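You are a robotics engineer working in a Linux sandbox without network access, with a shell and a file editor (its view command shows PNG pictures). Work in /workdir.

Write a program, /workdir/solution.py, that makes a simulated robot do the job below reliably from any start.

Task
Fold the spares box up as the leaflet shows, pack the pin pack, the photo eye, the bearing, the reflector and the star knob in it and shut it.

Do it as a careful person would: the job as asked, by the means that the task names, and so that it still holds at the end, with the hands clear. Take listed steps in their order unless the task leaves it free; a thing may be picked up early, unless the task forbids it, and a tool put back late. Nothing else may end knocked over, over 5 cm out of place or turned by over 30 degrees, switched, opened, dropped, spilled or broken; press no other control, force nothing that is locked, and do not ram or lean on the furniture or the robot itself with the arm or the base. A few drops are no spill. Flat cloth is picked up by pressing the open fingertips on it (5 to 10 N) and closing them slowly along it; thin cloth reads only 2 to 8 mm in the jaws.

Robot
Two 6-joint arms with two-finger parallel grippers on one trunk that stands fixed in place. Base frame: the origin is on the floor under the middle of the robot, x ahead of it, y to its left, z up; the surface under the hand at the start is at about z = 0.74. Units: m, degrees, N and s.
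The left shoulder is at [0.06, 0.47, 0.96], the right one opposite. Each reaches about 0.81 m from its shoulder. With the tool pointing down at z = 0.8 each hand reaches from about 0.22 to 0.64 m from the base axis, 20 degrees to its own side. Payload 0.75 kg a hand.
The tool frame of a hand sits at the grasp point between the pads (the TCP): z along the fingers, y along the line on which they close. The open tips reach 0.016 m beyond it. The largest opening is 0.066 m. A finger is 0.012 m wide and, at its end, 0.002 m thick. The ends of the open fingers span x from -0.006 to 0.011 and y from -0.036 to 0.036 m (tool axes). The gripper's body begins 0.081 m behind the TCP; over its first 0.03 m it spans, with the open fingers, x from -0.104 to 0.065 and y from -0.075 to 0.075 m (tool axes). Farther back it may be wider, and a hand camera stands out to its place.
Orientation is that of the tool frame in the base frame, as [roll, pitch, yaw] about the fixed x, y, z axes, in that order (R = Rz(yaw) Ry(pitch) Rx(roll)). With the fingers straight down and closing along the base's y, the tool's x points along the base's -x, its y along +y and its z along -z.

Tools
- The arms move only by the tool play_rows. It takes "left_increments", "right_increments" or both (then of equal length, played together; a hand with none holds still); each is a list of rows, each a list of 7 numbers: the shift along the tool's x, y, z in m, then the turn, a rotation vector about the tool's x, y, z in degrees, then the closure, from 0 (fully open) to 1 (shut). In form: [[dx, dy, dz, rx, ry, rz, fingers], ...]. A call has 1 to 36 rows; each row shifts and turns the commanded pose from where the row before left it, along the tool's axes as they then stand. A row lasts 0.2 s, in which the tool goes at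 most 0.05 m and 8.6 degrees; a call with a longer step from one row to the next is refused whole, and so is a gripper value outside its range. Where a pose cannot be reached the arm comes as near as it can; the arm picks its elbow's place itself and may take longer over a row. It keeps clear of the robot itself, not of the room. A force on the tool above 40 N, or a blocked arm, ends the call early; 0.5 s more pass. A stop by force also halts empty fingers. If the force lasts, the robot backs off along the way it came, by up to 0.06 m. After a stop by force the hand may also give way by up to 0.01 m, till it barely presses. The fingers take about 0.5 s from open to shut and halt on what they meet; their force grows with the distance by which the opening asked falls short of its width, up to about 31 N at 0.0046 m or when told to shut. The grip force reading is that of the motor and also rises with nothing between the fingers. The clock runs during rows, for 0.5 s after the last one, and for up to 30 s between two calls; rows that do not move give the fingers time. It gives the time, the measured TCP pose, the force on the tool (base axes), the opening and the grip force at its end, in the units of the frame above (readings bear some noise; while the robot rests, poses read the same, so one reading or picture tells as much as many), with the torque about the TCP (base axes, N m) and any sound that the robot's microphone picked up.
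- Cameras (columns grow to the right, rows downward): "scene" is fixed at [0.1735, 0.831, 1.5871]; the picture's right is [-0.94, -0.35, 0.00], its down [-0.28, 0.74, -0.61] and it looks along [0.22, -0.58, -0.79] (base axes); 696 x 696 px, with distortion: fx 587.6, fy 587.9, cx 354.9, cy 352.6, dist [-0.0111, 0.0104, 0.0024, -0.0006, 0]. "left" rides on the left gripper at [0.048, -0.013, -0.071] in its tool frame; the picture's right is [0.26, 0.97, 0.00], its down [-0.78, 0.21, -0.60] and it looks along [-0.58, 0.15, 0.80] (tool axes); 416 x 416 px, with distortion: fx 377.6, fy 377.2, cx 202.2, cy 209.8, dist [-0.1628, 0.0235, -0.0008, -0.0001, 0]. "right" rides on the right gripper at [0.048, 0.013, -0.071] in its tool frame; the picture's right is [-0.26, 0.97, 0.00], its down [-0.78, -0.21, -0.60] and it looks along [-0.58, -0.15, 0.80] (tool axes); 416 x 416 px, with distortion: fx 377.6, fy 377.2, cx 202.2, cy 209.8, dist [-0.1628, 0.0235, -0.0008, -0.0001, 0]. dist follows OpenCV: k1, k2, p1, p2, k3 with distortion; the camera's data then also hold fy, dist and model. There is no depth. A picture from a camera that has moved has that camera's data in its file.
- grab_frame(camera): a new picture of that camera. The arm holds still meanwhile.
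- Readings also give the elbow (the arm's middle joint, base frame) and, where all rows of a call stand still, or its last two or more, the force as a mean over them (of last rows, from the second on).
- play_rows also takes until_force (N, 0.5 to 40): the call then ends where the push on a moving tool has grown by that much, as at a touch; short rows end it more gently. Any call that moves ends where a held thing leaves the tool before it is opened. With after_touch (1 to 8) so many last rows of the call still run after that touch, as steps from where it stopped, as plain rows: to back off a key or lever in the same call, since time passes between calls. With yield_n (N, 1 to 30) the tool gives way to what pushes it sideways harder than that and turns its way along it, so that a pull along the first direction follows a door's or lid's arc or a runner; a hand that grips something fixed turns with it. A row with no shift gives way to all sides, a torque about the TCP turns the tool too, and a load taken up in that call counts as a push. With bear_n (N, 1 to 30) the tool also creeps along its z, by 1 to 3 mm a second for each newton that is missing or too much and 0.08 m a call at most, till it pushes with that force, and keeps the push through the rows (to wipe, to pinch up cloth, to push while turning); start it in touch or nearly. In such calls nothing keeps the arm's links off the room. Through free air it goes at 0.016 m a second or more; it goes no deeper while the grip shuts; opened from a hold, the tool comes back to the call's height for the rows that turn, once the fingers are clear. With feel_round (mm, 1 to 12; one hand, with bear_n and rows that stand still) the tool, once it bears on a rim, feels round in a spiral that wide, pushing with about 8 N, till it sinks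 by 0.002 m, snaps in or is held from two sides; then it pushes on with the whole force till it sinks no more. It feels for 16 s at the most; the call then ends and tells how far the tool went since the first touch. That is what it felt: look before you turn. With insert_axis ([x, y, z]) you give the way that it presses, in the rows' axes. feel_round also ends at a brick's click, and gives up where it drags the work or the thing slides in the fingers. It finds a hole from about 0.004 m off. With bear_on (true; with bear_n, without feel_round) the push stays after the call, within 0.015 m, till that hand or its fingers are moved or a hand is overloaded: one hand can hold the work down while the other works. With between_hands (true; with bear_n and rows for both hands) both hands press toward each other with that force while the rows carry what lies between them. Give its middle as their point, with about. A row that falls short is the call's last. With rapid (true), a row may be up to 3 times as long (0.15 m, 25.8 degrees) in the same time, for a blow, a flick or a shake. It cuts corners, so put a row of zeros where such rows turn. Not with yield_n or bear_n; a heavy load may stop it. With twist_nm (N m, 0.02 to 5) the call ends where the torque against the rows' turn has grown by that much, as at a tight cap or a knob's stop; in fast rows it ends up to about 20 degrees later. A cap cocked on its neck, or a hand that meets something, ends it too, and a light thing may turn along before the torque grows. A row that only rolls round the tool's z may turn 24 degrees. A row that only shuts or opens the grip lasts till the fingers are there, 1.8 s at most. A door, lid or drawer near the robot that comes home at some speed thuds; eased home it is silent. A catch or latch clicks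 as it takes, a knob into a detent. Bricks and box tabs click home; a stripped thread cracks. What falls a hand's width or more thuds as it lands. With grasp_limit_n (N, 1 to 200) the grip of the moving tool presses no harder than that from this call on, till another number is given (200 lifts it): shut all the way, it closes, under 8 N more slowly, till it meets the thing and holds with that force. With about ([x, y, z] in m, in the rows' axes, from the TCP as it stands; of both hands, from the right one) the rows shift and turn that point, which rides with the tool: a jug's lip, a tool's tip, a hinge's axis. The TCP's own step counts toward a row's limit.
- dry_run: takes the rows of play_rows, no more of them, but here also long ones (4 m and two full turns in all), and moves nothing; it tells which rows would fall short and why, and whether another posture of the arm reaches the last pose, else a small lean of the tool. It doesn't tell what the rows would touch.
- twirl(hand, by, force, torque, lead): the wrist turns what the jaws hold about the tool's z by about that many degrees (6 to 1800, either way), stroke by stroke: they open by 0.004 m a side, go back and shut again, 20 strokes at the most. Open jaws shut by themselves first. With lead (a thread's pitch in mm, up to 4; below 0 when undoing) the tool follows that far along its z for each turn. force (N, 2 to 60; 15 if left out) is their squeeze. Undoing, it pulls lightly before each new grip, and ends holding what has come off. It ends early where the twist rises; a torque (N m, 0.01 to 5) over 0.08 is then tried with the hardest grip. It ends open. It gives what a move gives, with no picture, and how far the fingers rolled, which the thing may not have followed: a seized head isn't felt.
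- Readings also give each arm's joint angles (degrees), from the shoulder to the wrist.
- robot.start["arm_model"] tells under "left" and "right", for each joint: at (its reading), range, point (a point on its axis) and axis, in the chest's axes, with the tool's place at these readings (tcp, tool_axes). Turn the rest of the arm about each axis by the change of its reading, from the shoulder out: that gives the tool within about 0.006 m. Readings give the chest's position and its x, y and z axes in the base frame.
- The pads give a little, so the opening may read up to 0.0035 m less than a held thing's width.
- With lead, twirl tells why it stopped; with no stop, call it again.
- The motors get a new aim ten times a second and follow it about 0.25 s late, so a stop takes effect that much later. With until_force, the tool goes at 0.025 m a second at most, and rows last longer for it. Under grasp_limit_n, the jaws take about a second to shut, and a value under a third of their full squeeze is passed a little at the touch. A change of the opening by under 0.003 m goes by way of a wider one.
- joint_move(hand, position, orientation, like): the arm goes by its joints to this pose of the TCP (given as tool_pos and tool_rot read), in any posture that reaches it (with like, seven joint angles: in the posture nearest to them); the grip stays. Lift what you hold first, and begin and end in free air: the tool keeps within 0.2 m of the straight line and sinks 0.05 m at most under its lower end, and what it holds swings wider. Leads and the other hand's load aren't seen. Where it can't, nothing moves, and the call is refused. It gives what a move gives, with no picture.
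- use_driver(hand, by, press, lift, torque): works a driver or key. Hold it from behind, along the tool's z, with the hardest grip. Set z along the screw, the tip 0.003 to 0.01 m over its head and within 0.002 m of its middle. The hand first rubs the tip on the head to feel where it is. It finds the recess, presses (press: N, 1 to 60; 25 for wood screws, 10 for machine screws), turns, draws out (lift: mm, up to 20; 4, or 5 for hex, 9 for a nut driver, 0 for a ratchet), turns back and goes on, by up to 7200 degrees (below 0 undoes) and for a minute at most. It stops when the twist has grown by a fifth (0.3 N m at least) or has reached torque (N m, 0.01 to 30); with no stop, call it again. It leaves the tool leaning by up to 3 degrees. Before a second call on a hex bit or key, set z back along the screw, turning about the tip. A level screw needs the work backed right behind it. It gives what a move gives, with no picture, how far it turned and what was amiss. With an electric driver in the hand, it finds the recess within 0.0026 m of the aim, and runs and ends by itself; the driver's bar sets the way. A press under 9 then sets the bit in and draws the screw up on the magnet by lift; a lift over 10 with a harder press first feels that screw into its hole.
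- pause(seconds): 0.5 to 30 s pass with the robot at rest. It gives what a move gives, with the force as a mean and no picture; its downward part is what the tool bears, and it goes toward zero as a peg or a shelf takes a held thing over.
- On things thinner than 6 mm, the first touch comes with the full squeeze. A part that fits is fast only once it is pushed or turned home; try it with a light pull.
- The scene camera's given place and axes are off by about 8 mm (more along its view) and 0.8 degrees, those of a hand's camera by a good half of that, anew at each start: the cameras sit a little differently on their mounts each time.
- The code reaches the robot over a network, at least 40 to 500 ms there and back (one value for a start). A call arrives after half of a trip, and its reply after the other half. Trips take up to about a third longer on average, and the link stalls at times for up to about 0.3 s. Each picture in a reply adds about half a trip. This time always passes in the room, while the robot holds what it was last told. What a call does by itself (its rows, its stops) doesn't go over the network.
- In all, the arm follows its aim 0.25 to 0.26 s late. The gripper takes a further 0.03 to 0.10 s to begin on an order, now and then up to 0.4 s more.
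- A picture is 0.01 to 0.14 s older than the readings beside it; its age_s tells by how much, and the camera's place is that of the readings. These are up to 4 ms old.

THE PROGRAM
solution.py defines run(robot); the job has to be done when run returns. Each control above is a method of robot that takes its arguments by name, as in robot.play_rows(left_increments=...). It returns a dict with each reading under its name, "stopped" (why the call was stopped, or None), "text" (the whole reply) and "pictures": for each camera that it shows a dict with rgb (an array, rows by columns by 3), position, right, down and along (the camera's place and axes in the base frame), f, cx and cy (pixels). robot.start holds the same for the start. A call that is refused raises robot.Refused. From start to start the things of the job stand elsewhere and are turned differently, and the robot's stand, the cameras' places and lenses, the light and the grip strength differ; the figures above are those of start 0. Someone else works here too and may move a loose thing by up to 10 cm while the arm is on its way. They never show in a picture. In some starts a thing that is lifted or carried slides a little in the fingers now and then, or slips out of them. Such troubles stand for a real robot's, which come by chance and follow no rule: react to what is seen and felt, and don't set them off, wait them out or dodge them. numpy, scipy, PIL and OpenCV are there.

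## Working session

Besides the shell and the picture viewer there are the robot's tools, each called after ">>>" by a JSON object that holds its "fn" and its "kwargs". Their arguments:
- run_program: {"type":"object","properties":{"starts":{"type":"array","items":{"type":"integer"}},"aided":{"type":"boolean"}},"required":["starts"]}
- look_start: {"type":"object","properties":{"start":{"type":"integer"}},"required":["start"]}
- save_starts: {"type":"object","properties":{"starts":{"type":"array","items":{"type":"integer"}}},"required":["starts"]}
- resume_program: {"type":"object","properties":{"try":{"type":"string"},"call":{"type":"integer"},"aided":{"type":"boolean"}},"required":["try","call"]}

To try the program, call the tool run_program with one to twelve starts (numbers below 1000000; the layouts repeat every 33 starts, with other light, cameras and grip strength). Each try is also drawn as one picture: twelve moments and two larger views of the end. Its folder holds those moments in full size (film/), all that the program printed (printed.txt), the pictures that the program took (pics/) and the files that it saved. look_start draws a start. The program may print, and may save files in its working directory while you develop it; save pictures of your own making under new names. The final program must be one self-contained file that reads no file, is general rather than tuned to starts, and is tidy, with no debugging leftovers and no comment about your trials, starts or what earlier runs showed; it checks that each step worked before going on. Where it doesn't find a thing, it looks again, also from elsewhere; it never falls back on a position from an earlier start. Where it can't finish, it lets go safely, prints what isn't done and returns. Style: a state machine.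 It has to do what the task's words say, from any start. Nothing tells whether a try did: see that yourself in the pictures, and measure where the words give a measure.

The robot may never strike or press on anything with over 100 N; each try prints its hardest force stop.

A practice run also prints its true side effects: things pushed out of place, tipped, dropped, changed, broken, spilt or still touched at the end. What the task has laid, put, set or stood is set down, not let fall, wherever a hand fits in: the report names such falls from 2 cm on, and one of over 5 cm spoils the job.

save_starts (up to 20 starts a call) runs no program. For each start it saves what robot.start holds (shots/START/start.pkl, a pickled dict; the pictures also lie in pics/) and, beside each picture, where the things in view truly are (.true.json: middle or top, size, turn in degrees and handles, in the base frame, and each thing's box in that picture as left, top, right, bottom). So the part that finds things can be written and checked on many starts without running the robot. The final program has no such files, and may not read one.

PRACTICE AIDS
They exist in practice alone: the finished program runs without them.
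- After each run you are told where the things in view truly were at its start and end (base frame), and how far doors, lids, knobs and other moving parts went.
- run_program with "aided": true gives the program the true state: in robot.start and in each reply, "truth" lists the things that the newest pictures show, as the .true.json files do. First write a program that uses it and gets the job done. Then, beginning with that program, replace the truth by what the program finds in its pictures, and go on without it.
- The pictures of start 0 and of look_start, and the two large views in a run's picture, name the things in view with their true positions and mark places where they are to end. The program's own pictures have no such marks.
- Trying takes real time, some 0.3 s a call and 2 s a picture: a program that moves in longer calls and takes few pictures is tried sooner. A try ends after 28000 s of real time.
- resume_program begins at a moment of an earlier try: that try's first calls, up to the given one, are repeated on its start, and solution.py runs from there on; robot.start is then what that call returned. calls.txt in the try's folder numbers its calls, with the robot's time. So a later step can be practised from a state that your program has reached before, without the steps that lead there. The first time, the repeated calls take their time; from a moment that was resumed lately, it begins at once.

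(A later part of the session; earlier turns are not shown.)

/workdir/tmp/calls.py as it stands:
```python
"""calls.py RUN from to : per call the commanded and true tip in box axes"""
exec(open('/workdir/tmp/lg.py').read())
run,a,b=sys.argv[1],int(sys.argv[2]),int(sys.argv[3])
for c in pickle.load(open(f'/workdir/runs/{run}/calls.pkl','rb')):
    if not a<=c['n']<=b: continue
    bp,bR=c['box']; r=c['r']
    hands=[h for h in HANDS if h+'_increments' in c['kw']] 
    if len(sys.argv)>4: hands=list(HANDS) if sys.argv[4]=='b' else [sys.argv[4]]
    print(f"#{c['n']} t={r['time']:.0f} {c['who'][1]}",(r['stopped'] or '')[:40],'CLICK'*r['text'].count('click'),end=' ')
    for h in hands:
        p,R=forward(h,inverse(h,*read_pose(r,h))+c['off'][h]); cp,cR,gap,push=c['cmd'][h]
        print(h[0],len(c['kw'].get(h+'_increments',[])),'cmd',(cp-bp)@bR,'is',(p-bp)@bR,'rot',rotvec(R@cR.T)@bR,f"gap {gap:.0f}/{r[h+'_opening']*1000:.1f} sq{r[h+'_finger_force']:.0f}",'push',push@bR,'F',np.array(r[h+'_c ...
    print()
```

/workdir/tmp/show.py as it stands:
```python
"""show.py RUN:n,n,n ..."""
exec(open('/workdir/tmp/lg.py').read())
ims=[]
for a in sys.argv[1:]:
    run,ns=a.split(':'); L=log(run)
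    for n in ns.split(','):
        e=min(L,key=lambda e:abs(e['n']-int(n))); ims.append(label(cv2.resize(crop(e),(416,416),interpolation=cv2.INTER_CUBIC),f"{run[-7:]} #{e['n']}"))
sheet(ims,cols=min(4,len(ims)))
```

View /workdir/tmp/m.png

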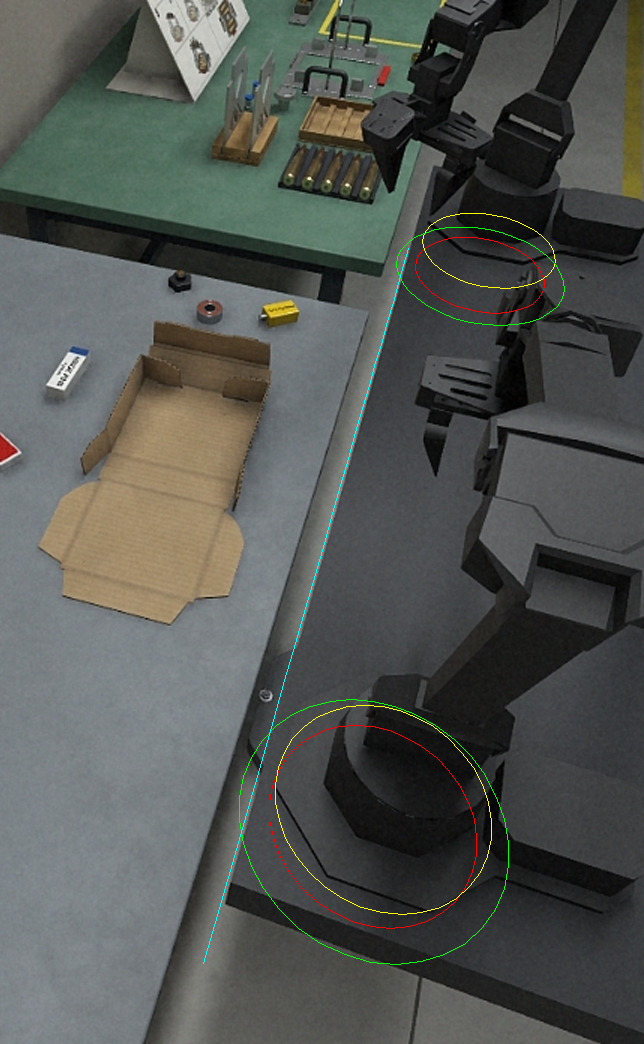

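```bash
cd /workdir; python tmp/calls.py 062_start0 63 69 l| cut -c1-230; python tmp/calls.py 062_start0 77 84 l| cut -c1-230; python tmp/calls.py 062_start21 65 70 l | cut -c1-230; python tmp/calls.py 062_start9 57 64 l | cut -c1-230;  python tmp/calls.py 062_start28 86 96 l | cut -c1-230; sed -n '/#194/,/#218/p' runs/062_start28/log.txt | cut -c1-150; sed -n '/#258 look/,/#295/p' runs/062_start7/log.txt | cut -c1-150
```

```text
#63 t=133 work   
#78 t=161 work   
#66 t=130 work   
#57 t=123 work   
#87 t=172 work   
  #258 look s 537/19 err[ 0.7 -1.1] 0.3  ->front ear-=4
   spot pin pack s False [ 458. -226.] err [-3. -2.] -1 z11 tilt0
   spot bearing s False [ 346. -226.] err [-3. -2.]  z8 tilt0
   spot bearing s False [597.3 530.1] err [-254.3 -758.1]  z8 tilt0
   spot star knob s False [ 402. -310.] err [ 3. -2.]  z12 tilt0
   spot star knob s True [ 367.  -118.7] err [  38.  -193.3]  z12 tilt0
#258 t=501 [929s cpu 33] fold_front_ears
 #258 take star knob [ 367.  -118.7] right [18.8 15.   0. ]
   spot star knob r True [413.7 -81.7] err [  -8.7 -230.3]  z12 tilt0
 #260 take star knob [413.7 -81.7] right [17.7  5.   0. ]
   spot star knob r False [413.7 -81.7] err [  -8.7 -230.3]  z12 tilt0
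#262 folding in the front ears: the star knob is not where it was
#262 t=509 [942s cpu 33] recover
  #266 look s 537/15 err[ 0.7 -1.1] 0.3  
   spot pin pack s False [ 458. -226.] err [-3. -2.] -1 z11 tilt0
   spot bearing s False [ 346. -226.] err [-3. -2.]  z8 tilt0
   spot bearing s False [597.1 530.1] err [-254.1 -758.1]  z8 tilt0
   spot star knob s True [ 365.9 -116. ] err [  39.1 -196. ]  z12 tilt0
#266 t=516 [954s cpu 36] fold_front_ears
 #266 take star knob [ 365.9 -116. ] right [19.2 15.   0. ]
   spot star knob r True [413.5 -82.3] err [  -8.5 -229.7]  z12 tilt0
 #268 take star knob [413.5 -82.3] right [17.6  5.   0. ]
   spot star knob r False [413.5 -82.3] err [  -8.5 -229.7]  z12 tilt0
#270 folding in the front ears: the star knob is not where it was
#270 t=524 [967s cpu 36] recover
  #274 look s 537/15 err[ 0.6 -1. ] 0.3  
   spot pin pack s False [ 458. -226.] err [-3. -2.] -1 z11 tilt0
   spot bearing s False [ 346. -226.] err [-3. -2.]  z8 tilt0
   spot bearing s False [597.  530.1] err [-254.  -758.1]  z8 tilt0
   spot star knob s True [ 366.8 -115.1] err [  38.2 -196.9]  z12 tilt0
#274 t=530 [981s cpu 39] fold_front_ears
 #274 take star knob [ 366.8 -115.1] right [19.2 15.   0. ]
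   spot star knob r True [412.4 -81.8] err [  -7.4 -230.2]  z12 tilt0
 #276 take star knob [412.4 -81.8] right [17.8  5.   0. ]
   spot star knob r False [412.4 -81.8] err [  -7.4 -230.2]  z12 tilt0
#278 folding in the front ears: the star knob is not where it was
#278 t=539 [995s cpu 40] recover
  #282 look s 535/18 err[ 0.7 -1. ] 0.3  
   spot pin pack s False [ 458. -226.] err [-3. -2.] -1 z11 tilt0
   spot bearing s False [ 346. -226.] err [-3. -2.]  z8 tilt0
   spot bearing s False [597.  530.2] err [-254.  -758.2]  z8 tilt0
#282 t=545 [1009s cpu 42] fold_front_ears
   spot pin pack r True [ 454.9 -229.4] err [0.1 1.4] 1 z11 tilt0
   spot photo eye r True [ 496.  -301.1] err [-3.   0.1] 0 z10 tilt0
   spot bearing r True [ 343.5 -230.1] err [-0.5  2.1]  z8 tilt0
   spot reflector r False [596.6 528.4] err [ 2.4 -0.4] 1 z8 tilt0
   spot pin pack r False [ 454.9 -229.4] err [0.1 1.4] 1 z11 tilt0
   spot photo eye r False [ 496.  -301.1] err [-3.   0.1] 0 z10 tilt0
   spot bearing r False [ 343.5 -230.1] err [-0.5  2.1]  z8 tilt0
   spot reflector r False [596.6 528.4] err [ 2.4 -0.4] 1 z8 tilt0
   spot pin pack l False [ 454.9 -229.4] err [0.1 1.4] 1 z11 tilt0
   spot photo eye l False [ 496.  -301.1] err [-3.   0.1] 0 z10 tilt0
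   spot bearing l False [ 343.5 -230.1] err [-0.5  2.1]  z8 tilt0
   spot reflector l False [596.6 528.4] err [ 2.4 -0.4] 1 z8 tilt0
   spot pin pack r True [ 455.3 -228.4] err [-0.3  0.4] -1 z11 tilt0
   spot photo eye r True [ 498.  -298.9] err [-5.  -2.1] 0 z10 tilt0
   spot bearing r False [ 343.5 -230.1] err [-0.5  2.1]  z8 tilt0
   spot reflector r False [596.6 528.4] err [ 2.4 -0.4] 1 z8 tilt0
   spot star knob r False [524.7 114.6] err [-119.7 -426.6]  z12 tilt0
   spot pin pack l False [ 455.3 -228.4] err [-0.3  0.4] -1 z11 tilt0
   spot photo eye l False [ 498.  -298.9] err [-5.  -2.1] 0 z10 tilt0
   spot bearing l False [ 343.5 -230.1] err [-0.5  2.1]  z8 tilt0
   spot reflector l False [596.6 528.4] err [ 2.4 -0.4] 1 z8 tilt0
#295 folding in the front ears: a part is not to be foundTraceback (most recent call last):
  File "/workdir/tmp/calls.py", line 11, in <module>
    p,R=forward(h,inverse(h,*read_pose(r,h))+c['off'][h]); cp,cR,gap,push=c['cmd'][h]
                             ~~~~~~~~~^^^^^
  File "lib", line 435, in read_pose
KeyError: 'l_tool_rot'
Traceback (most recent call last):
  File "/workdir/tmp/calls.py", line 11, in <module>
    p,R=forward(h,inverse(h,*read_pose(r,h))+c['off'][h]); cp,cR,gap,push=c['cmd'][h]
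                             ~~~~~~~~~^^^^^
  File "lib", line 435, in read_pose
KeyError: 'l_tool_rot'
Traceback (most recent call last):
  File "/workdir/tmp/calls.py", line 11, in <module>
    p,R=forward(h,inverse(h,*read_pose(r,h))+c['off'][h]); cp,cR,gap,push=c['cmd'][h]
                             ~~~~~~~~~^^^^^
  File "lib", line 435, in read_pose
KeyError: 'l_tool_rot'
Traceback (most recent call last):
  File "/workdir/tmp/calls.py", line 11, in <module>
    p,R=forward(h,inverse(h,*read_pose(r,h))+c['off'][h]); cp,cR,gap,push=c['cmd'][h]
                             ~~~~~~~~~^^^^^
  File "lib", line 435, in read_pose
KeyError: 'l_tool_rot'
Traceback (most recent call last):
  File "/workdir/tmp/calls.py", line 11, in <module>
    p,R=forward(h,inverse(h,*read_pose(r,h))+c['off'][h]); cp,cR,gap,push=c['cmd'][h]
                             ~~~~~~~~~^^^^^
  File "lib", line 435, in read_pose
KeyError: 'l_tool_rot'
```

```bash
cd /workdir; cat lib/h_parts.py; python tmp/calls.py 062_start28 196 201 | cut -c1-230; python tmp/show.py 062_start28:198,96 062_start7:258,262,270 062_start9:229,235 062_start21:269
```

```text
# ---------------------------------------------------------------- the spare parts

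WHITE, PRINT, BLUE, YELLOW, RED = (215, 215, 210), (165, 165, 162), (45, 80, 160), (205, 170, 25), (185, 30, 30)
ORANGE, STEEL, BLACK, BRASS = (175, 75, 55), (125, 125, 125), (55, 55, 55), (200, 160, 75)


def oblong(first, last, width):
    return np.array([(first, -width / 2, 0), (last, -width / 2, 0), (last, width / 2, 0), (first, width / 2, 0)], float)


def circle(diameter):
    return np.array([diameter / 2 * heading(a) for a in range(0, 360, 15)])


def traits(rgb):
    """Brightness, redness and yellowness, in a measure that the strength of the light only shifts."""
    red, green, blue = np.moveaxis(np.log(np.asarray(rgb, np.float32) + 20), -1, 0)
    return np.stack([(red + green + blue) / 3, red - green, 0.6 * (green - blue)], -1)


def dull_glare(picture, radius):
    """Paints over the white glare on glossy yellow."""
    red, green, blue = cv2.split(picture)
    yellow = (green > 1.9 * blue + 20) & (red > green)
    if yellow.sum() > radius ** 2:
        glare = (np.minimum(red, green) > 205) & (cv2.dilate(yellow.astype(np.uint8), disc(radius)) > 0)
        picture[glare] = np.percentile(picture[yellow], 70, 0)


class Part:
    """A part: its outline, its looks (layers of outline, foot, top and colour), how it is gripped and where it goes.

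    It is gripped across its own y axis. period is the turn after which it looks the same, 0 for a round part.
    """

    def __init__(self, name, outline, height, period, width, level, berth, tint, layers):
        self.name, self.outline, self.height, self.period = name, outline, height, period
        self.width, self.level, self.berth, self.tint, self.layers = width, level, berth, tint, layers
        self.p, self.yaw, self.packed = None, 0.0, False
        length, breadth = outline[:, :2].max(0)
        self.block = np.array([(-length, -breadth, level - height), (length, breadth, level)])

    def points(self, p=None, yaw=None):
        """Points round the part's top."""
        p, yaw = (self.p, self.yaw) if p is None else (p, yaw)
        ring = np.concatenate([corner + np.arange(0, length, 12)[:, None] * along
                               for corner, along, length, _ in zip(*sides_of(self.outline[:, :2]))])
        return p + np.c_[ring, np.full(len(ring), self.height)] @ rot(yaw * Z).T

    def sketch(self, view, p, yaw, window, ground):
        """How the part would look on a raster, and the cells that it and a margin round it cover."""
        picture = np.zeros(window.points.shape, np.float32) + ground
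        covered = np.zeros(window.points.shape[:2], np.float32)
        for outline, foot, top, colour in self.layers:
            flat = p + outline @ rot(yaw * Z).T
            for solid, shade in ((np.r_[flat + foot * Z, flat + top * Z], 0.62), (flat + top * Z, 1.0)):
                cells = window.shadow(view, [solid])
                picture[cells > 0] = shade * vec(*colour)
                covered = np.maximum(covered, cells)
        return picture, cv2.dilate(covered, disc(int(7 / window.step)))

    def match(self, view, p, reach, step, yaws, allowed=None):
        """The likeness (up to 1), place and heading of the best match within reach of p."""
        level = p[2] + self.layers[-1][2]
        area, window = around(p, reach, step, level), around(p, np.abs(self.outline).max() + 22, step, level)
        rim = len(window.points) // 2 * step
        whole = Raster(area.low - rim, area.points[-1, -1, :2] + rim, step, level)
        picture = whole.of(view, view.soft)
        seen = picture.any(2)
        if seen.sum() < 100:
            return 0.0, p, self.yaw
        picture[~seen] = ground = np.median(picture[seen], 0)
        if self.tint == YELLOW:
            dull_glare(picture, int(14 / step))
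        picture = traits(picture) - traits(ground)
        energy, open_cells = (picture ** 2).sum(2), 1 if allowed is None else allowed(area.points)
        hue = (traits(self.tint) - traits(ground)) * np.float32((1, 0, 0) if self.tint == BLACK else (0, 1, 1))
        tint = picture @ (hue / (hue @ hue))
        found = []
        for yaw in yaws:
            drawn, mask = self.sketch(view, p, yaw, window, ground)
            sketch = traits(cv2.GaussianBlur(drawn, (0, 0), 0.8))
            sketch = (sketch - sketch[mask > 0].mean(0)) * mask[..., None]
            sums = [cv2.matchTemplate(image, mask, cv2.TM_CCORR) for image in (energy, *cv2.split(picture))]
            spread = np.maximum(sums[0] - sum(s ** 2 for s in sums[1:]) / mask.sum(), 0.35 * (sketch ** 2).sum())
            likeness = cv2.matchTemplate(picture, sketch, cv2.TM_CCORR) / np.sqrt(spread * (sketch ** 2).sum())
            tinted = cv2.erode((np.abs(drawn - self.tint).sum(2) < 60).astype(np.float32), disc(int(1.5 / step)))
            likeness *= np.clip(cv2.matchTemplate(tint, tinted, cv2.TM_CCORR) / max(tinted.sum(), 1) / 0.4, 0, 1)
            found.append((*peak_of(likeness * open_cells, area), yaw))
        likeness, place, yaw = max(found, key=lambda f: f[0])
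        return likeness, place + p[2] * Z, yaw

    def find(self, view, p, reach, allowed=None):
        """A coarse search, then a fine one."""
        _, p, yaw = self.match(view, p, reach, 2.5, np.arange(0, max(self.period, 1), 15), allowed)
        return self.match(view, p, 6, 1.0, yaw + np.arange(-10, 11, 2) if self.period else [0.0])

    def spot(self, view, reach):
        """Looks for the part near where it was; notes its place if it is there."""
        likeness, p, yaw = self.find(view, self.p, reach)
        if likeness > 0.5:
            self.p, self.yaw = p, yaw
        return likeness > 0.5


def spare_parts():
    """The parts, in the order in which they are packed. Berths are in the box's axes, with each part along its y."""
    return [
        Part('pin pack', oblong(-45, 45, 28), 22, 360, 28, 6, (-48, 0), BLUE,
             [(oblong(-45, 45, 28), 0, 22, WHITE), (oblong(-28, 41, 12), 22, 22, PRINT), (oblong(-45, -32, 28), 22, 22, BLUE)]),
        Part('photo eye', oblong(-35, 35, 30), 20, 180, 30, 6, (-6, -22), YELLOW, [(oblong(-23, 23, 30), 0, 20, YELLOW)]),
        Part('bearing', circle(40), 17, 0, 40, 5, (41, -30), ORANGE,
             [(circle(40), 0, 17, STEEL), (circle(35), 17, 17, ORANGE), (circle(23), 17, 17, STEEL), (circle(17), 17, 17, BLACK)]),
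        Part('reflector', oblong(-25, 25, 36), 16, 180, 36, 5, (43, 27), RED,
             [(oblong(-25, 25, 36), 0, 15, WHITE), (oblong(-22, 22, 30), 16, 16, RED)]),
        Part('star knob', circle(40), 24, 0, 36, 5, (-4, 37), BLACK,
             [(circle(37), 0, 12, BLACK), (circle(18), 12, 24, BLACK), (circle(11), 24, 24, BRASS)]),
    ]
#196 t=388 travel   l 17 cmd [-335.    67.3  224.7] is [-333.5   68.4  225.8] rot [ 0.2  0.1 -0.1] gap 66/66.0 sq0 push [0. 0. 0.] F [ 0.8 -6.3  1.2] T [-1. -0. -1.] | 
#197 t=392 travel   r 17 cmd [ -60.  -338.5   58.1] is [ -61.7 -338.1   58.8] rot [-0.  -0.2 -0.2] gap 66/66.0 sq0 push [0. 0. 0.] F [1.6 1.3 3.2] T [-1.  1. -0.] | 
#199 t=394 take   r 3 cmd [ -71.5 -291.9   40.8] is [ -71.8 -292.1   39.6] rot [ 0.2 -0.1  0.3] gap 54/53.9 sq0 push [0. 0. 0.] F [-3.9 -5.5  2.1] T [0. 1. 1.] | 
#200 t=396 take   r 5 cmd [ -71.5 -291.9    6.8] is [ -72.1 -290.1   11.4] rot [0.1 0.5 0.1] gap 54/54.2 sq1 push [0. 0. 0.] F [-4.  -3.5 11.7] T [-2.  5.  1.] | 
#201 t=399 take   r 4 cmd [ -71.5 -291.9    6.8] is [ -71.7 -290.3    7.1] rot [ 0.1  0.4 -0. ] gap 0/0.0 sq0 push [0. 0. 0.] F [-0.8  0.3  2.3] T [-0. -1. -1.] | 
```

View /workdir/tmp/m.png

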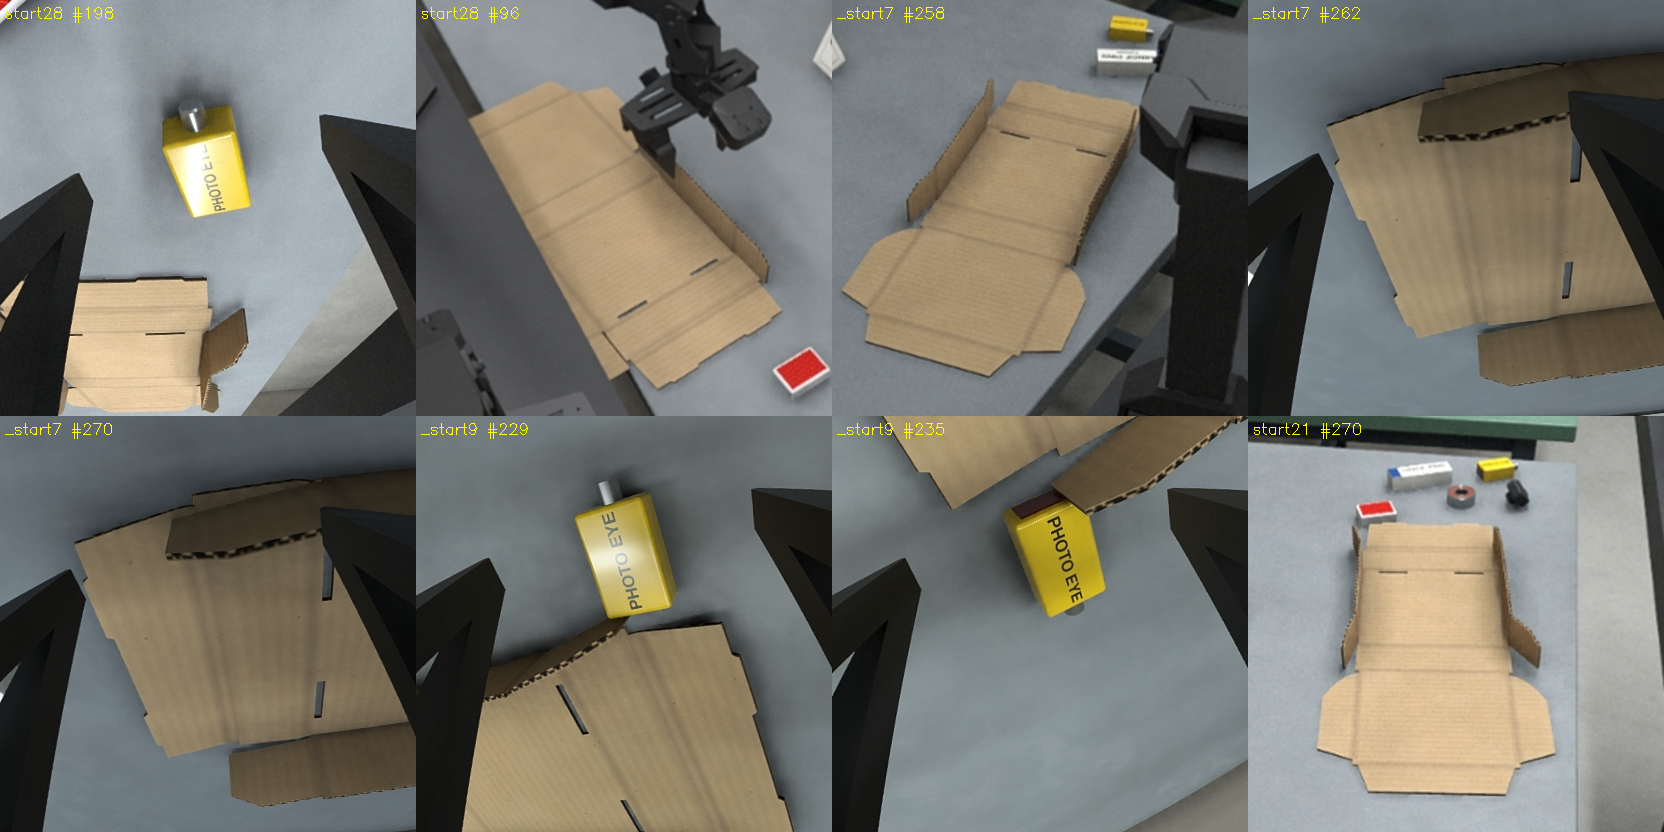

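```bash
cd /workdir; python tmp/calls.py 062_start0 64 69 left| cut -c1-230; python tmp/calls.py 062_start0 78 84 left| cut -c1-230; python tmp/calls.py 062_start21 66 70 left | cut -c1-230; python tmp/calls.py 062_start9 58 63 left | cut -c1-230;  python tmp/calls.py 062_start28 87 96 left | cut -c1-230; sed -n '/#19[4-5] take/,/#218/p' runs/062_start28/log.txt | cut -c1-150; grep -B3 -A8 "left the tool" runs/062_start21/log.txt | cut -c1-150
```

```text
#65 t=135 work   l 2 cmd [93.7 -0.   5.5] is [93.6  0.2  5.3] rot [-0.  -0.2  0. ] gap 66/66.0 sq0 push [0. 0. 0.] F [ 0.5 -0.2  3.7] T [-0. -1. -0.] | 
#66 t=137 work   l 6 cmd [93.7 -0.   2.5] is [92.6  0.4  2.1] rot [0.1 0.2 0.3] gap 66/65.8 sq0 push [  0.   0. -20.] F [ 3.3 -0.4 22.6] T [-1.  9.  1.] | 
#67 t=141 stroke   l 19 cmd [68.  -0.   9.7] is [65.4  1.  10.6] rot [-0.3  1.2  0.2] gap 18/17.5 sq0 push [ -3.   0. -20.] F [10.4 -1.6 25.5] T [-2.  2. -0.] | 
#68 t=142 unpin   l 2 cmd [66.   0.   8.9] is [65.9  1.  10.7] rot [-0.2  0.4  0.2] gap 18/17.5 sq0 push [  0.   0. -16.] F [ 9.5 -1.4 23.8] T [-1.  3.  1.] | 
#69 t=144 unpin stopped in row 6 (left hand): the force   l 15 cmd [92.5  0.  75. ] is [85.1  1.3 14.2] rot [ -0.1 -20.3   0.4] gap 66/53.2 sq0 push [0. 0. 0.] F [ 7.2 -0.3  2.7] T [-0.  1.  0.] | 
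#78 t=161 work   l 2 cmd [72.5  0.   6. ] is [71.7  0.2  6.6] rot [-0.1  0.1  0. ] gap 66/65.3 sq0 push [0. 0. 0.] F [-0.8  0.9  3.4] T [-0. -1. -0.] | 
#79 t=163 work   l 6 cmd [72.5  0.   3. ] is [71.5 -0.2  2.5] rot [0.2 0.3 0. ] gap 66/64.8 sq0 push [ -0.  -0. -20.] F [ 0.5  0.4 21.7] T [-1.  7.  0.] | 
#80 t=169 flatten   l 25 cmd [49.8  0.   8.3] is [52.9  0.3 11.3] rot [ 0.2 -0.9 -0.1] gap 23/26.0 sq9 push [ -0.  -0. -20.] F [-1.   0.3 30.6] T [ -0. -11.  -1.] | 
#81 t=176 flatten   l 0 cmd [49.8  0.   8.3] is [52.1  0.2  9.9] rot [ 0.2 -0.3 -0. ] gap 23/25.0 sq6 push [ -0.  -0. -20.] F [ 1.7  0.3 27.6] T [-1. -3. -0.] | 
#82 t=178 flatten   l 6 cmd [67.4  0.   5.4] is [68.4  0.   5.4] rot [ 0.3 -0.5 -0.2] gap 56/54.5 sq0 push [ -0.  -0. -20.] F [-0.6  1.3 23.4] T [-1.  4.  0.] | 
#83 t=179 unpin   l 1 cmd [66.9 -0.   5.4] is [66.9 -0.   5.3] rot [ 0.2  0.  -0.4] gap 56/54.8 sq0 push [  0.   0. -16.] F [ 2.9  0.8 22. ] T [-1.  6. -0.] | 
#84 t=180 unpin stopped in row 2 (left hand): the force   l 10 cmd [72.7 -0.  75. ] is [68.2 -0.   6. ] rot [ 0.1 -5.3 -0.3] gap 66/60.0 sq0 push [0. 0. 0.] F [1.9 1.1 3.7] T [-0.  3.  1.] | 
#66 t=130 work   l 2 cmd [-95.3  -0.    5.4] is [-95.6   1.9   4. ] rot [ 0.2 -0.1  0.2] gap 66/66.0 sq0 push [0. 0. 0.] F [0.2 0.6 2.5] T [ 0.  1. -0.] | 
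#67 t=132 work   l 6 cmd [-95.3  -0.    2.4] is [-95.    1.8   1. ] rot [ 0.  -0.3  0.2] gap 66/66.0 sq0 push [ -0.   0. -20.] F [-2.8 -0.4 19.7] T [ 1. -7.  2.] | 
#68 t=137 stroke   l 19 cmd [-69.2  -0.    9.2] is [-67.6   1.    9. ] rot [ 0.2 -1.   0.1] gap 17/15.9 sq2 push [  3.   0. -20.] F [-10.9   3.6  28.3] T [ 1. -2.  1.] | 
#69 t=138 unpin   l 2 cmd [-67.8   0.    8.3] is [-68.2   0.8   9.3] rot [0.1 0.  0.1] gap 17/15.7 sq3 push [  0.   0. -16.] F [-2.6  1.6 22. ] T [1. 5. 1.] | 
#70 t=140 unpin stopped in row 6 (left hand): the force   l 15 cmd [-94.9   0.   75. ] is [-88.7   0.4  12.3] rot [-0.1 18.4  0.3] gap 66/54.0 sq0 push [0. 0. 0.] F [-6.2  1.4  2.2] T [ 1. -1.  1.] | 
#59 t=125 work   l 2 cmd [-94.9  -0.    5.5] is [-94.6  -1.3   3.9] rot [ 0.1 -0.1  0.5] gap 66/66.0 sq0 push [0. 0. 0.] F [0.2 3.5 2.6] T [1. 1. 0.] | 
#60 t=127 work   l 6 cmd [-94.9  -0.    2.5] is [-93.9  -3.5   1.7] rot [-0.4 -0.3 -0.1] gap 66/66.0 sq0 push [ -0.   0. -20.] F [-1.4 -0.8 23.5] T [ 2. -9.  2.] | 
#61 t=132 stroke   l 19 cmd [-69.   -0.    9.3] is [-67.2  -3.6   9. ] rot [-0.5 -1.2  0.1] gap 17/16.8 sq0 push [  3.   0. -20.] F [-6.6  6.1 26.6] T [ 0. -1.  2.] | 
#62 t=133 unpin   l 2 cmd [-67.1   0.    8.6] is [-67.2  -3.6   9. ] rot [-0.3 -0.6  0. ] gap 17/16.6 sq0 push [  0.   0. -16.] F [-4.9  4.9 25.6] T [ 1. -2.  1.] | 
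#63 t=136 unpin   l 15 cmd [-93.9   0.   75. ] is [-93.   -2.8  73.4] rot [-0.3 -0.1 -0.2] gap 66/66.0 sq0 push [0. 0. 0.] F [-0.4  0.7 -6.1] T [-1.  0.  0.] | 
#87 t=172 work   l 3 cmd [70.5 -0.   6. ] is [71.2  0.2  5.8] rot [ 0.1 -0.1 -0.3] gap 66/65.4 sq0 push [0. 0. 0.] F [-3.9  2.9  2.1] T [1. 1. 1.] | 
#88 t=174 work   l 6 cmd [70.5 -0.   3. ] is [71.5  0.6  2.8] rot [ 0.1 -0.1  0. ] gap 66/65.1 sq0 push [  0.   0. -20.] F [ 2.8 -1.  19.8] T [ 1.  7. -1.] | 
#89 t=180 flatten stopped in row 29 (left hand): the held   l 30 cmd [48.2 -0.   8.5] is [59.1  0.4 15.8] rot [ 0.1 -8.1  0.5] gap 24/24.2 sq1 push [  0.   0. -20.] F [ 3.2 -0.5  3.7] T [ 1.  1. -0.] | 
#90 t=181 flatten   l 2 cmd [48.2 -0.   8.5] is [48.1  1.5  8.4] rot [ 0.1 -0.4 -0.2] gap 24/22.6 sq0 push [  0.   0. -20.] F [ 2.1  2.3 16.7] T [ 2. -2. -1.] | 
#91 t=188 flatten   l 0 cmd [48.2 -0.   8.5] is [48.   1.5  8.4] rot [ 0.  -0.1  0.1] gap 24/22.9 sq0 push [  0.   0. -20.] F [ 2.5  1.5 18.6] T [ 2. -0.  0.] | 
#92 t=189 flatten   l 6 cmd [66.4 -0.   5.5] is [61.1  0.3  5.3] rot [-0.1  0.  -0.4] gap 58/57.0 sq0 push [  0.   0. -20.] F [-1.   2.8 18. ] T [ 0.  4. -0.] | 
#93 t=190 unpin   l 1 cmd [65.5  0.   5.5] is [65.5  0.3  5.2] rot [-0.2  0.2 -0.2] gap 58/57.0 sq0 push [  0.   0. -16.] F [ 5.5 -3.  13.9] T [ 2.  5. -1.] | 
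#94 t=193 unpin   l 10 cmd [70.1  0.  75. ] is [68.2 -3.2 78.3] rot [-0.6  0.2 -0.7] gap 66/65.7 sq0 push [0. 0. 0.] F [-0.1 -0.2 -4.5] T [-1.  0.  0.] | 
 #195 take photo eye [ 321.2 -149.8] right [107.  15.   0.]
   spot photo eye r True [ 323.7 -149.2] err [ -4.7 -16.8] 0 z10 tilt0
#201 folding in the front ears: the photo eye is not rightly in the fingers
#201 t=399 [737s cpu 36] recover
  #205 look s 590/29 err[ 2.1 -0.8] -0.1 back ear-=-22(-26) 
   spot photo eye s False [ 323.7 -149.2] err [-19.7 -51.8] -3 z10 tilt0
#205 t=406 [751s cpu 37] fold_front_ears
 #205 take photo eye [ 323.7 -149.2] right [107.  15.   0.]
   spot photo eye r True [ 303.1 -192.9] err [ 0.9 -8.1] 5 z10 tilt0
 #207 take reflector [ 402.  -232.4] right [34. 15.  0.]
   spot reflector r True [ 407.3 -233. ] err [-1.3 -1. ] 0 z8 tilt0
 #218 carry from [394.9 142.8] 0 to [452.  -23.4]
  #105 look l+s 650/87 err[ 7.7 -3.3] -0.6  ->side+=9
 #105 work side+ 9 along0 pitch10 at [440.3 326.3] 1
  #107 look l 122/20 err[ 6.1 -2.6] -0.5  
   MSG#112 stopped in row 2 (left hand): the held thing left the tool; the commanded pose is now the measured one
  #116 look l+s 585/73 err[ 6.9 -2.9] -0.3  ->side+=26
 #116 work side+ 26 along0 pitch10 at [425.1 325.9] 1
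  #118 look l 120/13 err[ 6.  -2.5] -0.2  
  #126 look l+s 547/65 err[ 6.9 -3. ] -1.0  ->side+=52
 #126 work side+ 52 along0 pitch10 at [423.1 326. ] 1
  #128 look l 121/19 err[ 5.9 -2.9] -0.8  
  #135 look l+s 555/68 err[ 7.9 -2.9] -0.9  ->side+=71
 #135 work side+ 71 along0 pitch10 at [421.1 325.9] 1
--
   spot photo eye r True [469.  -17.8] err [ 2.  -5.2] -1 z10 tilt0
 #169 take star knob [471.2  75.6] right [53. 33.  0.]
   spot star knob r True [470.3  76.3] err [ 6.7 -1.3]  z12 tilt0
   MSG#176 stopped in row 11 (right hand): the held thing left the tool; the commanded pose is now the measured one
#176 folding in the front ears: stopped in row 11 (right hand): the held thing left the tool
#176 t=352 [561s cpu 18] recover
  #180 look s 517/51 err[ 7.  -3.6] -0.6  
   spot star knob s True [ 468.5 -146.3] err [ 2.5 23.3]  z14 tilt130
#180 t=360 [575s cpu 19] fold_front_ears
 #180 take star knob [ 468.5 -146.3] right [ 8.4 15.   0. ]
   spot star knob r True [ 470.2 -117.6] err [ 0.8 -5.4]  z14 tilt130
 #182 take star knob [ 470.2 -117.6] right [10.7 15.   0. ]
   spot star knob r True [ 470.3 -116.6] err [ 0.7 -6.4]  z14 tilt130
```

```bash
cd /workdir; cat lib/c_see.py | sed -n 1,168p; cat tmp/t_spot.py; cat tmp/fall
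```

```text
# ---------------------------------------------------------------- pictures

def sample(image, uv):
    uv = np.asarray(uv, np.float32)
    flat = uv.reshape(len(uv), -1, 2)
    return cv2.remap(image, flat[..., 0], flat[..., 1], cv2.INTER_LINEAR, borderMode=cv2.BORDER_REPLICATE).reshape(
        uv.shape[:-1] + image.shape[2:])


def disc(radius):
    return cv2.getStructuringElement(cv2.MORPH_ELLIPSE, (2 * radius + 1,) * 2)


class View:
    """A picture freed of distortion, with its camera's place p and axes R (columns: right, down, along)."""

    def __init__(self, camera, picture):
        self.camera = camera
        self.focal = vec(picture['f'], picture.get('fy', picture['f']))
        self.centre = vec(picture['cx'], picture['cy'])
        K = np.array([[self.focal[0], 0, self.centre[0]], [0, self.focal[1], self.centre[1]], [0, 0, 1]])
        self.rgb = cv2.undistort(np.ascontiguousarray(picture['rgb']), K, np.array(picture.get('dist', [0] * 5), float))
        self.size = len(self.rgb)
        u, _, vt = np.linalg.svd(np.array([picture['right'], picture['down'], picture['along']]).T)
        self.p, self.R = from_metres(picture['position']), u @ vt
        self.soft = cv2.GaussianBlur(self.rgb.astype(np.float32), (0, 0), 0.7)
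        red, blue = self.soft[..., 0], self.soft[..., 2]
        self.tan = (red - blue) / (red + blue + 120)
        self.shade = -0.15 * np.log(red + 10)
        dark = ((self.soft.max(2) < 75) & (self.tan < 0.08)).astype(np.uint8)
        thick = 2 if camera == 'scene' else 5
        self.hidden = cv2.dilate(cv2.morphologyEx(dark, cv2.MORPH_OPEN, disc(thick)), disc(thick)).astype(np.float32)
        self.arms = np.zeros_like(self.hidden)

    def project(self, points):
        local = (np.asarray(points) - self.p) @ self.R
        return local[..., :2] / np.maximum(local[..., 2:], 1) * self.focal + self.centre

    def rays(self, uv):
        plane = (np.asarray(uv, float) - self.centre) / self.focal
        return np.concatenate([plane, np.ones_like(plane[..., :1])], -1) @ self.R.T

    def at_height(self, uv, z):
        rays = self.rays(uv)
        return self.p + rays * ((z - self.p[2]) / rays[..., 2:])

    def inside(self, uv, margin=0):
        return np.all((uv > margin) & (uv < self.size - 1 - margin), -1)


# ---------------------------------------------------------------- fitting the box to pictures

TABS = [[(s * 32, -178.5), (s * 61.5, -178.5), (s * 64, -175), (s * 30, -175)][::s] for s in (1, -1)]
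SLOTS = [[(s * 29, -75.3), (s * 29, -71.3), (s * 64.7, -71.3), (s * 64.7, -75.3)][::s] for s in (1, -1)]
SHEETS = [(name, PANELS[name][3]) for name in NAMES] + [('inner', tab) for tab in TABS]


def sides_of(outline):
    """Starting corners, directions, lengths and outward normals of an anticlockwise outline."""
    corners = np.array(outline, float)
    along = np.roll(corners, -1, 0) - corners
    length = np.linalg.norm(along, axis=1)
    along /= length[:, None]
    return corners, along, length, along[:, ::-1] * (1, -1)


def within(outline, xy, margin=0.0):
    corners, _, _, out = sides_of(outline)
    return np.all(xy @ out.T - (corners * out).sum(1) < margin, -1)


def rim_points(spacing=3.0):
    """Points along all panel borders in the flat blank: panel, place, outward normal and whether it is a cut edge."""
    rows = []
    for name, outline in SHEETS + [('base', slot) for slot in SLOTS]:
        for corner, along, length, out in zip(*sides_of(outline)):
            count = int((length - 2) / spacing + 1)
            for t in (np.arange(count) + 0.5) / count * (length - 2) + 1:
                rows.append((NAMES.index(name), *(corner + t * along), *out))
    rows = np.array(rows)
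    beyond = rows[:, 1:3] + 0.5 * rows[:, 3:5]
    joined = np.any([within(outline, beyond) for _, outline in SHEETS], 0)
    cut = ~joined | np.any([within(slot[::-1], beyond) for slot in SLOTS], 0)
    return rows[:, 0].astype(int), np.c_[rows[:, 1:3], 0 * cut], np.c_[rows[:, 3:5], 0 * cut], cut


RIM_PANEL, RIM_POINT, RIM_OUT, RIM_CUT = rim_points()
CARRIES = np.array([[crease in carried_by(name) for crease in CREASES] for name in NAMES])


def card_depth(frames, view, uv):
    """How far along each pixel's ray the first card face lies, and that face's panel (-1 for none)."""
    rays = view.rays(uv)
    depth, panel = np.full(len(uv), np.inf), np.full(len(uv), -1)
    for name, outline in SHEETS:
        R, t = frames[name]
        eye, way = (view.p - t) @ R, rays @ R
        reach = (np.sign(eye[2]) * CARD / 2 - eye[2]) / (way[:, 2] + 1e-9)
        xy = eye[:2] + way[:, :2] * reach[:, None]
        hit = (reach > 0) & (reach < depth) & within(outline, xy, 0.01)
        if name == 'base':
            hit &= ~np.any([within(slot[::-1], xy) for slot in SLOTS], 0)
        depth[hit], panel[hit] = reach[hit], NAMES.index(name)
    return depth, panel


Rim = namedtuple('Rim', 'points uv across panel shaded')


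def visible_rim(box, view):
    """The border points that this view should show: place, pixel, outward pixel normal and panel.

    Most are where tan card ends. At the shaded ones a steep, dark panel ends before level, bright card.
    """
    frames = box.frames()
    turns, shifts = (np.array([frames[name][k] for name in NAMES]) for k in (0, 1))
    R, t = turns[RIM_PANEL], shifts[RIM_PANEL]
    middle, out, normal = t + np.einsum('nij,nj->ni', R, RIM_POINT), np.einsum('nij,nj->ni', R, RIM_OUT), R[:, :, 2]
    face = normal * np.sign(((view.p - middle) * normal).sum(1))[:, None]
    points = middle + face * CARD / 2
    uv = view.project(points)
    depth = (points - view.p) @ view.R[:, 2]
    along = view.project(points + np.cross(normal, out)) - uv
    across = along[:, ::-1] * (1, -1) / (np.linalg.norm(along, axis=1)[:, None] + 1e-9)
    spread = ((view.project(points + out) - uv) * across).sum(1)
    across *= np.sign(spread)[:, None]
    edge_width = ((view.project(points - face * CARD) - uv) * across).sum(1)
    keep = view.inside(uv, 3) & (depth > 30) & (np.abs(spread) > 0.08)
    points, uv, across, panel, depth, face, edge_width, cut = (
        values[keep] for values in (points, uv, across, RIM_PANEL, depth, face, edge_width, RIM_CUT))
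    seen = (card_depth(frames, view, uv - 0.5 * across)[1] == panel) & (card_depth(frames, view, uv - 2.5 * across)[1] >= 0)
    behind, backdrop = card_depth(frames, view, uv + (1.5 + np.maximum(edge_width, 0))[:, None] * across)
    clear = np.isinf(behind) & np.isinf(card_depth(frames, view, uv + 0.5 * across)[0])
    shaded = (backdrop >= 0) & (behind > depth + 6) & (face[:, 2] < 0.4) & (np.abs(turns[backdrop, 2, 2]) > 0.8)
    points[shaded & (edge_width > 0)] -= CARD * face[shaded & (edge_width > 0)]
    keep = seen & (clear | shaded | (cut & (edge_width > 1.5) & (behind > depth + 1.5)))
    return Rim(points[keep], view.project(points[keep]), across[keep], panel[keep], shaded[keep])


def find_borders(view, rim, reach):
    """For each expected border the offset at which the card really ends; also whether it was found or is hidden."""
    uv, reach = rim.uv, np.broadcast_to(reach, len(rim.uv))[:, None]
    steps = np.arange(-np.ceil(reach.max()) - 1.5, reach.max() + 1.6, 0.5)
    line = uv[:, None] + steps[:, None] * rim.across[:, None]
    level = np.where(rim.shaded[:, None], sample(view.shade, line), sample(view.tan, line))
    drop = level[:, :-4] - level[:, 4:]
    steps, line = steps[2:-2], line[:, 2:-2]
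    peak = (drop[:, 1:-1] >= drop[:, :-2]) & (drop[:, 1:-1] > drop[:, 2:]) & (drop[:, 1:-1] > 0.035)
    peak &= (sample(view.hidden, line[:, 1:-1]) < 0.5) & view.inside(line[:, 1:-1], 2) & (np.abs(steps[1:-1]) <= reach)
    score = peak * np.minimum(drop[:, 1:-1], 0.1) * np.exp(-(steps[1:-1] / reach) ** 2 * 2)
    best = score.argmax(1) + 1
    a, b, c = (drop[np.arange(len(uv)), best + k] for k in (-1, 0, 1))
    offset = steps[best] + 0.25 * (a - c) / np.minimum(a - 2 * b + c, -1e-6)
    return offset, score.max(1) > 0, sample(view.hidden, uv) > 0.5


def pixel_slopes(view, points, across):
    """Pixels along each normal for one millimetre of each point's shift."""
    local = (points - view.p) @ view.R
    weighted = across * view.focal
    return np.c_[weighted, -(weighted * local[:, :2]).sum(1) / local[:, 2]] / local[:, 2:] @ view.R.T


def rigid_columns(slopes, points, pivot):
    return np.c_[slopes, np.radians(np.cross(points - pivot, slopes))]

exec(open('/workdir/tmp/lg.py').read())
res={}
for run in sys.argv[1].split(','):
    last=None
    for e in log(run):
        if e['cam']=='scene': continue
        v=None
        for part in spare_parts():
            t=e['truth'].get(part.name)
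            if not t or t['tilt']>10: continue
            v=v or view(e); c=from_metres(t['centre']); uv=v.project(part.points(c*(1,1,0),t['yaw']))
            d=np.linalg.norm(c-v.p)
            if not v.inside(uv,5).all() or d>260 or sample(v.hidden,uv).mean()>0.1 and part.name!='star knob': continue
            if part.name=='star knob' and (uv[:,1].max()>260): continue
            p0=c*(1,1,0)+(c[2]>part.height/2+2)*3*Z
            l,p,yaw=part.find(v,p0+vec(12,-9,0),45)
            res.setdefault(part.name,[]).append(f"{run[-2:]}#{e['n']}:{l:.2f}[{c[0]-p[0]:.0f},{c[1]-p[1]:.0f}"+(f",{wrap(t['yaw']-yaw,180):.0f}]" if part.period else ']'))
for k,r in res.items(): print(k,' '.join(r[:22]))
#!/bin/bash
cd /workdir; L=${@:-$(seq 0 32)}; echo $L | tr ' ' '\n' | OMP_NUM_THREADS=1 OPENBLAS_NUM_THREADS=1 xargs -P2 -n3 python tmp/fake.py 2>&1 | sort -n | cut -c1-260
```

```bash
cd /workdir; cat lib/d_est.py
```

```text
# ---------------------------------------------------------------- what is known of the arms, the cameras and the box

OFFSET = {'left': slice(0, 6), 'right': slice(18, 24)}
PLAY = {'left': slice(6, 12), 'right': slice(24, 30)}
MOUNT = {'left': slice(12, 18), 'right': slice(30, 36), 'scene': slice(36, 42)}
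STAND, FOLDS = slice(42, 48), slice(48, 62)
OFFSET_SPREAD, PLAY_SPREAD = vec(0.8, 0.4, 0.5, 2.5, 1.5, 2), vec(0.08, 0.08, 0.1, 0.25, 0.25, 0.2)


def read_pose(readings, hand):
    R = Rotation.from_euler('xyz', readings[hand + '_tool_rot'], degrees=True).as_matrix()
    return from_metres(readings[hand + '_tool_pos']) + TIP_BEYOND_TCP * R[:, 2], R


class Belief:
    """A Kalman filter over the joints' offsets and play, the cameras' mounts, the box's place and its creases."""

    def __init__(self, start):
        arm = np.r_[OFFSET_SPREAD, PLAY_SPREAD, 4, 4, 4, 0.4, 0.4, 0.4]
        self.x = np.zeros(FOLDS.stop)
        self.P = np.diag(np.r_[arm, arm, 7, 7, 9, 0.7, 0.7, 0.7, 10, 10, 0.1, 0.05, 0.05, 3, np.full(len(CREASES), 0.2)] ** 2)
        self.matched = self.missed = np.zeros(len(NAMES))
        self.seat = {}
        for hand in HANDS:
            p, R = read_pose(start, hand)
            view = View(hand, start['pictures'][hand])
            self.seat[hand] = (view.p - p) @ R, R.T @ view.R

    def copy(self):
        twin = copy.copy(self)
        twin.x, twin.P = self.x.copy(), self.P.copy()
        return twin

    @property
    def box(self):
        stand = self.x[STAND]
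        return Box(stand[:3], rot(stand[3:] * (1, 1, 0)) @ rot(stand[5] * Z), dict(zip(CREASES, self.x[FOLDS])))

    def offsets(self, hand):
        return self.x[OFFSET[hand]] + self.x[PLAY[hand]]

    def reset(self, where, mean, spread):
        self.x[where] = mean
        self.P[where, :] = self.P[:, where] = 0
        index = np.arange(len(self.x))[where]
        self.P[index, index] = np.square(spread)

    def expect_box(self, p=None, yaw=None, shift=5.0, turn=2.0, tilt=0.3):
        """The box may have moved: take it to stand about here, on the table."""
        p = self.box.p if p is None else p
        yaw = self.x[STAND][5] if yaw is None else yaw
        self.reset(STAND, [p[0], p[1], 0, 0, 0, yaw], [shift, shift, 0.1 + tilt, tilt, tilt, turn])

    def expect_fold(self, name, angle=None, spread=5.0):
        index = FOLDS.start + CREASES.index(name)
        self.reset(index, self.x[index] if angle is None else angle, spread)

    def loosen_folds(self, spread):
        """Creases that have been bent creep a little."""
        index = FOLDS.start + np.flatnonzero(np.abs(self.x[FOLDS]) > 3)
        self.P[index, index] += spread ** 2

    def agreement(self, crease=None):
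        """The share of the expected borders that the last fit found, of the whole box or beyond a crease."""
        panels = slice(None) if crease is None else CARRIES[:, CREASES.index(crease)]
        return self.matched[panels].sum() / (self.matched[panels].sum() + self.missed[panels].sum() + 5)

    @property
    def merit(self):
        return self.matched.sum() - self.missed.sum() / 2

    def adopt(self, view):
        """Notes the joint readings behind a new picture."""
        view.given = view.p, view.R
        if view.camera in HANDS:
            at, axes = self.seat[view.camera]
            R = view.R @ axes.T
            view.joints = inverse(view.camera, view.p - R @ at, R)
            self.reset(PLAY[view.camera], 0, PLAY_SPREAD)
        self.place(view)
        return view

    def place(self, view):
        """Puts a view's camera where it is believed to have been."""
        mount = self.x[MOUNT[view.camera]]
        if view.camera == 'scene':
            view.p, view.R = view.given[0] + mount[:3], rot(mount[3:]) @ view.given[1]
        else:
            at, axes = self.seat[view.camera]
            view.chain = chain(view.camera, view.joints + self.offsets(view.camera))
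            p, R = view.chain[2:]
            view.p, view.R = p + R @ (at + mount[:3]), R @ rot(mount[3:]) @ axes

    def camera_columns(self, view, points, slopes, on_hand=False):
        """How the state moves fixed points (or points that ride on the hand) across a picture."""
        J = np.zeros((len(points), len(self.x)))
        mount = -rigid_columns(slopes, points, view.p)
        if view.camera in HANDS:
            pivots, axes, _, R = view.chain
            mount = np.c_[mount[:, :3] @ R, mount[:, 3:] @ R]
            if not on_hand:
                turns = np.radians(np.cross(points[:, None] - pivots, slopes[:, None]))
                J[:, OFFSET[view.camera]] = J[:, PLAY[view.camera]] = -(turns * axes).sum(2)
        J[:, MOUNT[view.camera]] = mount
        return J

    def rim_columns(self, view, points, across, panel):
        box = self.box
        slopes = pixel_slopes(view, points, across)
        J = self.camera_columns(view, points, slopes)
        J[:, STAND] = rigid_columns(slopes, points, box.p)
        frames = box.frames()
        for k, name in enumerate(CREASES):
            (R, t), (_, at, out, _) = frames[name], PANELS[name]
            turn = np.radians(np.cross(points - t - R @ vec(*at, 0), slopes)) @ R @ vec(out[1], -out[0], 0)
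            J[:, FOLDS.start + k] = turn * CARRIES[panel, k]
        return J

    def observe(self, J, miss, spread):
        gain = self.P @ J.T @ np.linalg.inv(J @ self.P @ J.T + np.eye(len(J)) * spread ** 2)
        self.x += gain @ miss
        self.P -= gain @ J @ self.P

    def fit_fingertips(self, view, opening):
        """Finds the camera's shift on its mount from the corners of the open fingertips; tells whether they were seen."""
        p, R = view.chain[2:]
        m = -MIRROR[view.camera]
        corners = np.array([p + R @ vec(7.5, side * m * (opening / 2 + 1), 0) for side in (-1, 1)])
        window = np.stack(np.meshgrid(*[np.arange(-55, 55, 0.5)] * 2), -1)
        misses = []
        for uv, way in zip(view.project(corners), (unit((0.8 * m, -0.6)), unit((-0.15 * m, -1)))):
            light = sample(view.soft.sum(2), window + uv)
            _, labels, stats, _ = cv2.connectedComponentsWithStats((light < np.percentile(light, [3, 60]).mean()).astype(np.uint8))
            finger = window[labels == 1 + stats[1:, cv2.CC_STAT_AREA].argmax()]
            misses.append(finger[finger @ way > (finger @ way).max() - 0.4].mean(0))
        points, across = np.repeat(corners, 2, 0), np.tile(np.eye(2), (2, 1))
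        J = self.camera_columns(view, points, pixel_slopes(view, points, across), on_hand=True)
        miss = np.ravel(misses)
        if miss @ np.linalg.solve(J @ self.P @ J.T + np.eye(4) * 4, miss) > 22:
            return False
        self.observe(J, miss, 2.0)
        self.place(view)
        return True

    def take_in(self, view, seen):
        """Takes in a rough sighting: the box as it seems to stand in this view."""
        spots = [(x, y) for x in (-70, 70) for y in (-70, 70)]
        aim = self.box.local(view.at_height(view.centre, 0))
        points, apparent = (np.repeat([box.at(aim[0] + x, aim[1] + y) for x, y in spots], 2, 0) for box in (self.box, seen))
        across = np.tile(np.eye(2), (len(spots), 1))
        miss = ((view.project(apparent) - view.project(points)) * across).sum(1)
        self.observe(self.rim_columns(view, points, across, np.zeros(len(points), int)), miss, 14.0)
        self.place(view)

    def fit(self, views, widest=40):
        """Fits the box's borders to the views, and counts by panel the border points that match and that do not."""
        prior, weight = self.x.copy(), np.linalg.inv(self.P)
        self.matched = self.missed = np.zeros(len(NAMES))
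        for limit in [r for r in (40, 30, 20, 14, 9, 6, 4) if r <= widest] + [3, 3]:
            borders = [border for view in views if (border := self.borders(view, limit))]
            if not borders:
                self.x = prior
                return self
            J, miss, reach, found, hidden, panel = map(np.concatenate, zip(*borders))
            scale, step = np.maximum(reach / 5, 0.7), np.zeros(len(prior))
            for soften in (3, 2, 1, 1):
                w = found / (1 + ((miss - J @ step) / (soften * scale)) ** 2) / (3 * scale) ** 2
                H = J.T @ (J * w[:, None]) + weight
                step = np.linalg.solve(H, J.T @ (w * miss) - weight @ (self.x - prior))
            self.x += step
        self.P = np.linalg.inv(H)
        good = found & (np.abs(miss - J @ step) < 1.5)
        self.matched, self.missed = (np.bincount(panel[which], minlength=len(NAMES)) for which in (good, ~good & ~hidden))
        return self

    def scan(self, views, name):
        """The angle of a crease at which most borders fall near real ones, with all else as it is."""
        def merit(angle):
            total = 0
            for view in views:
                rim = visible_rim(box.but({name: angle}), view)
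                if len(rim.uv):
                    reach = np.maximum(2.5 * view.focal[0] / np.linalg.norm(rim.points - view.p, axis=1), 2)
                    _, found, hidden = find_borders(view, rim, reach)
                    total += found.sum() - (~found & ~hidden).sum() / 2
            return total
        box = self.box
        for view in views:
            self.place(view)
        return max(range(-60 if 'ear' in name else 0, 130, 5), key=merit)

    def borders(self, view, limit):
        self.place(view)
        rim = visible_rim(self.box, view)
        if len(rim.uv) == 0:
            return None
        J = self.rim_columns(view, rim.points, rim.across, rim.panel)
        reach = np.clip(2.5 * np.sqrt(((J @ self.P) * J).sum(1)), 3, limit)
        offset, found, hidden = find_borders(view, rim, reach)
        return J, offset * found, reach, found, hidden, rim.panel
```

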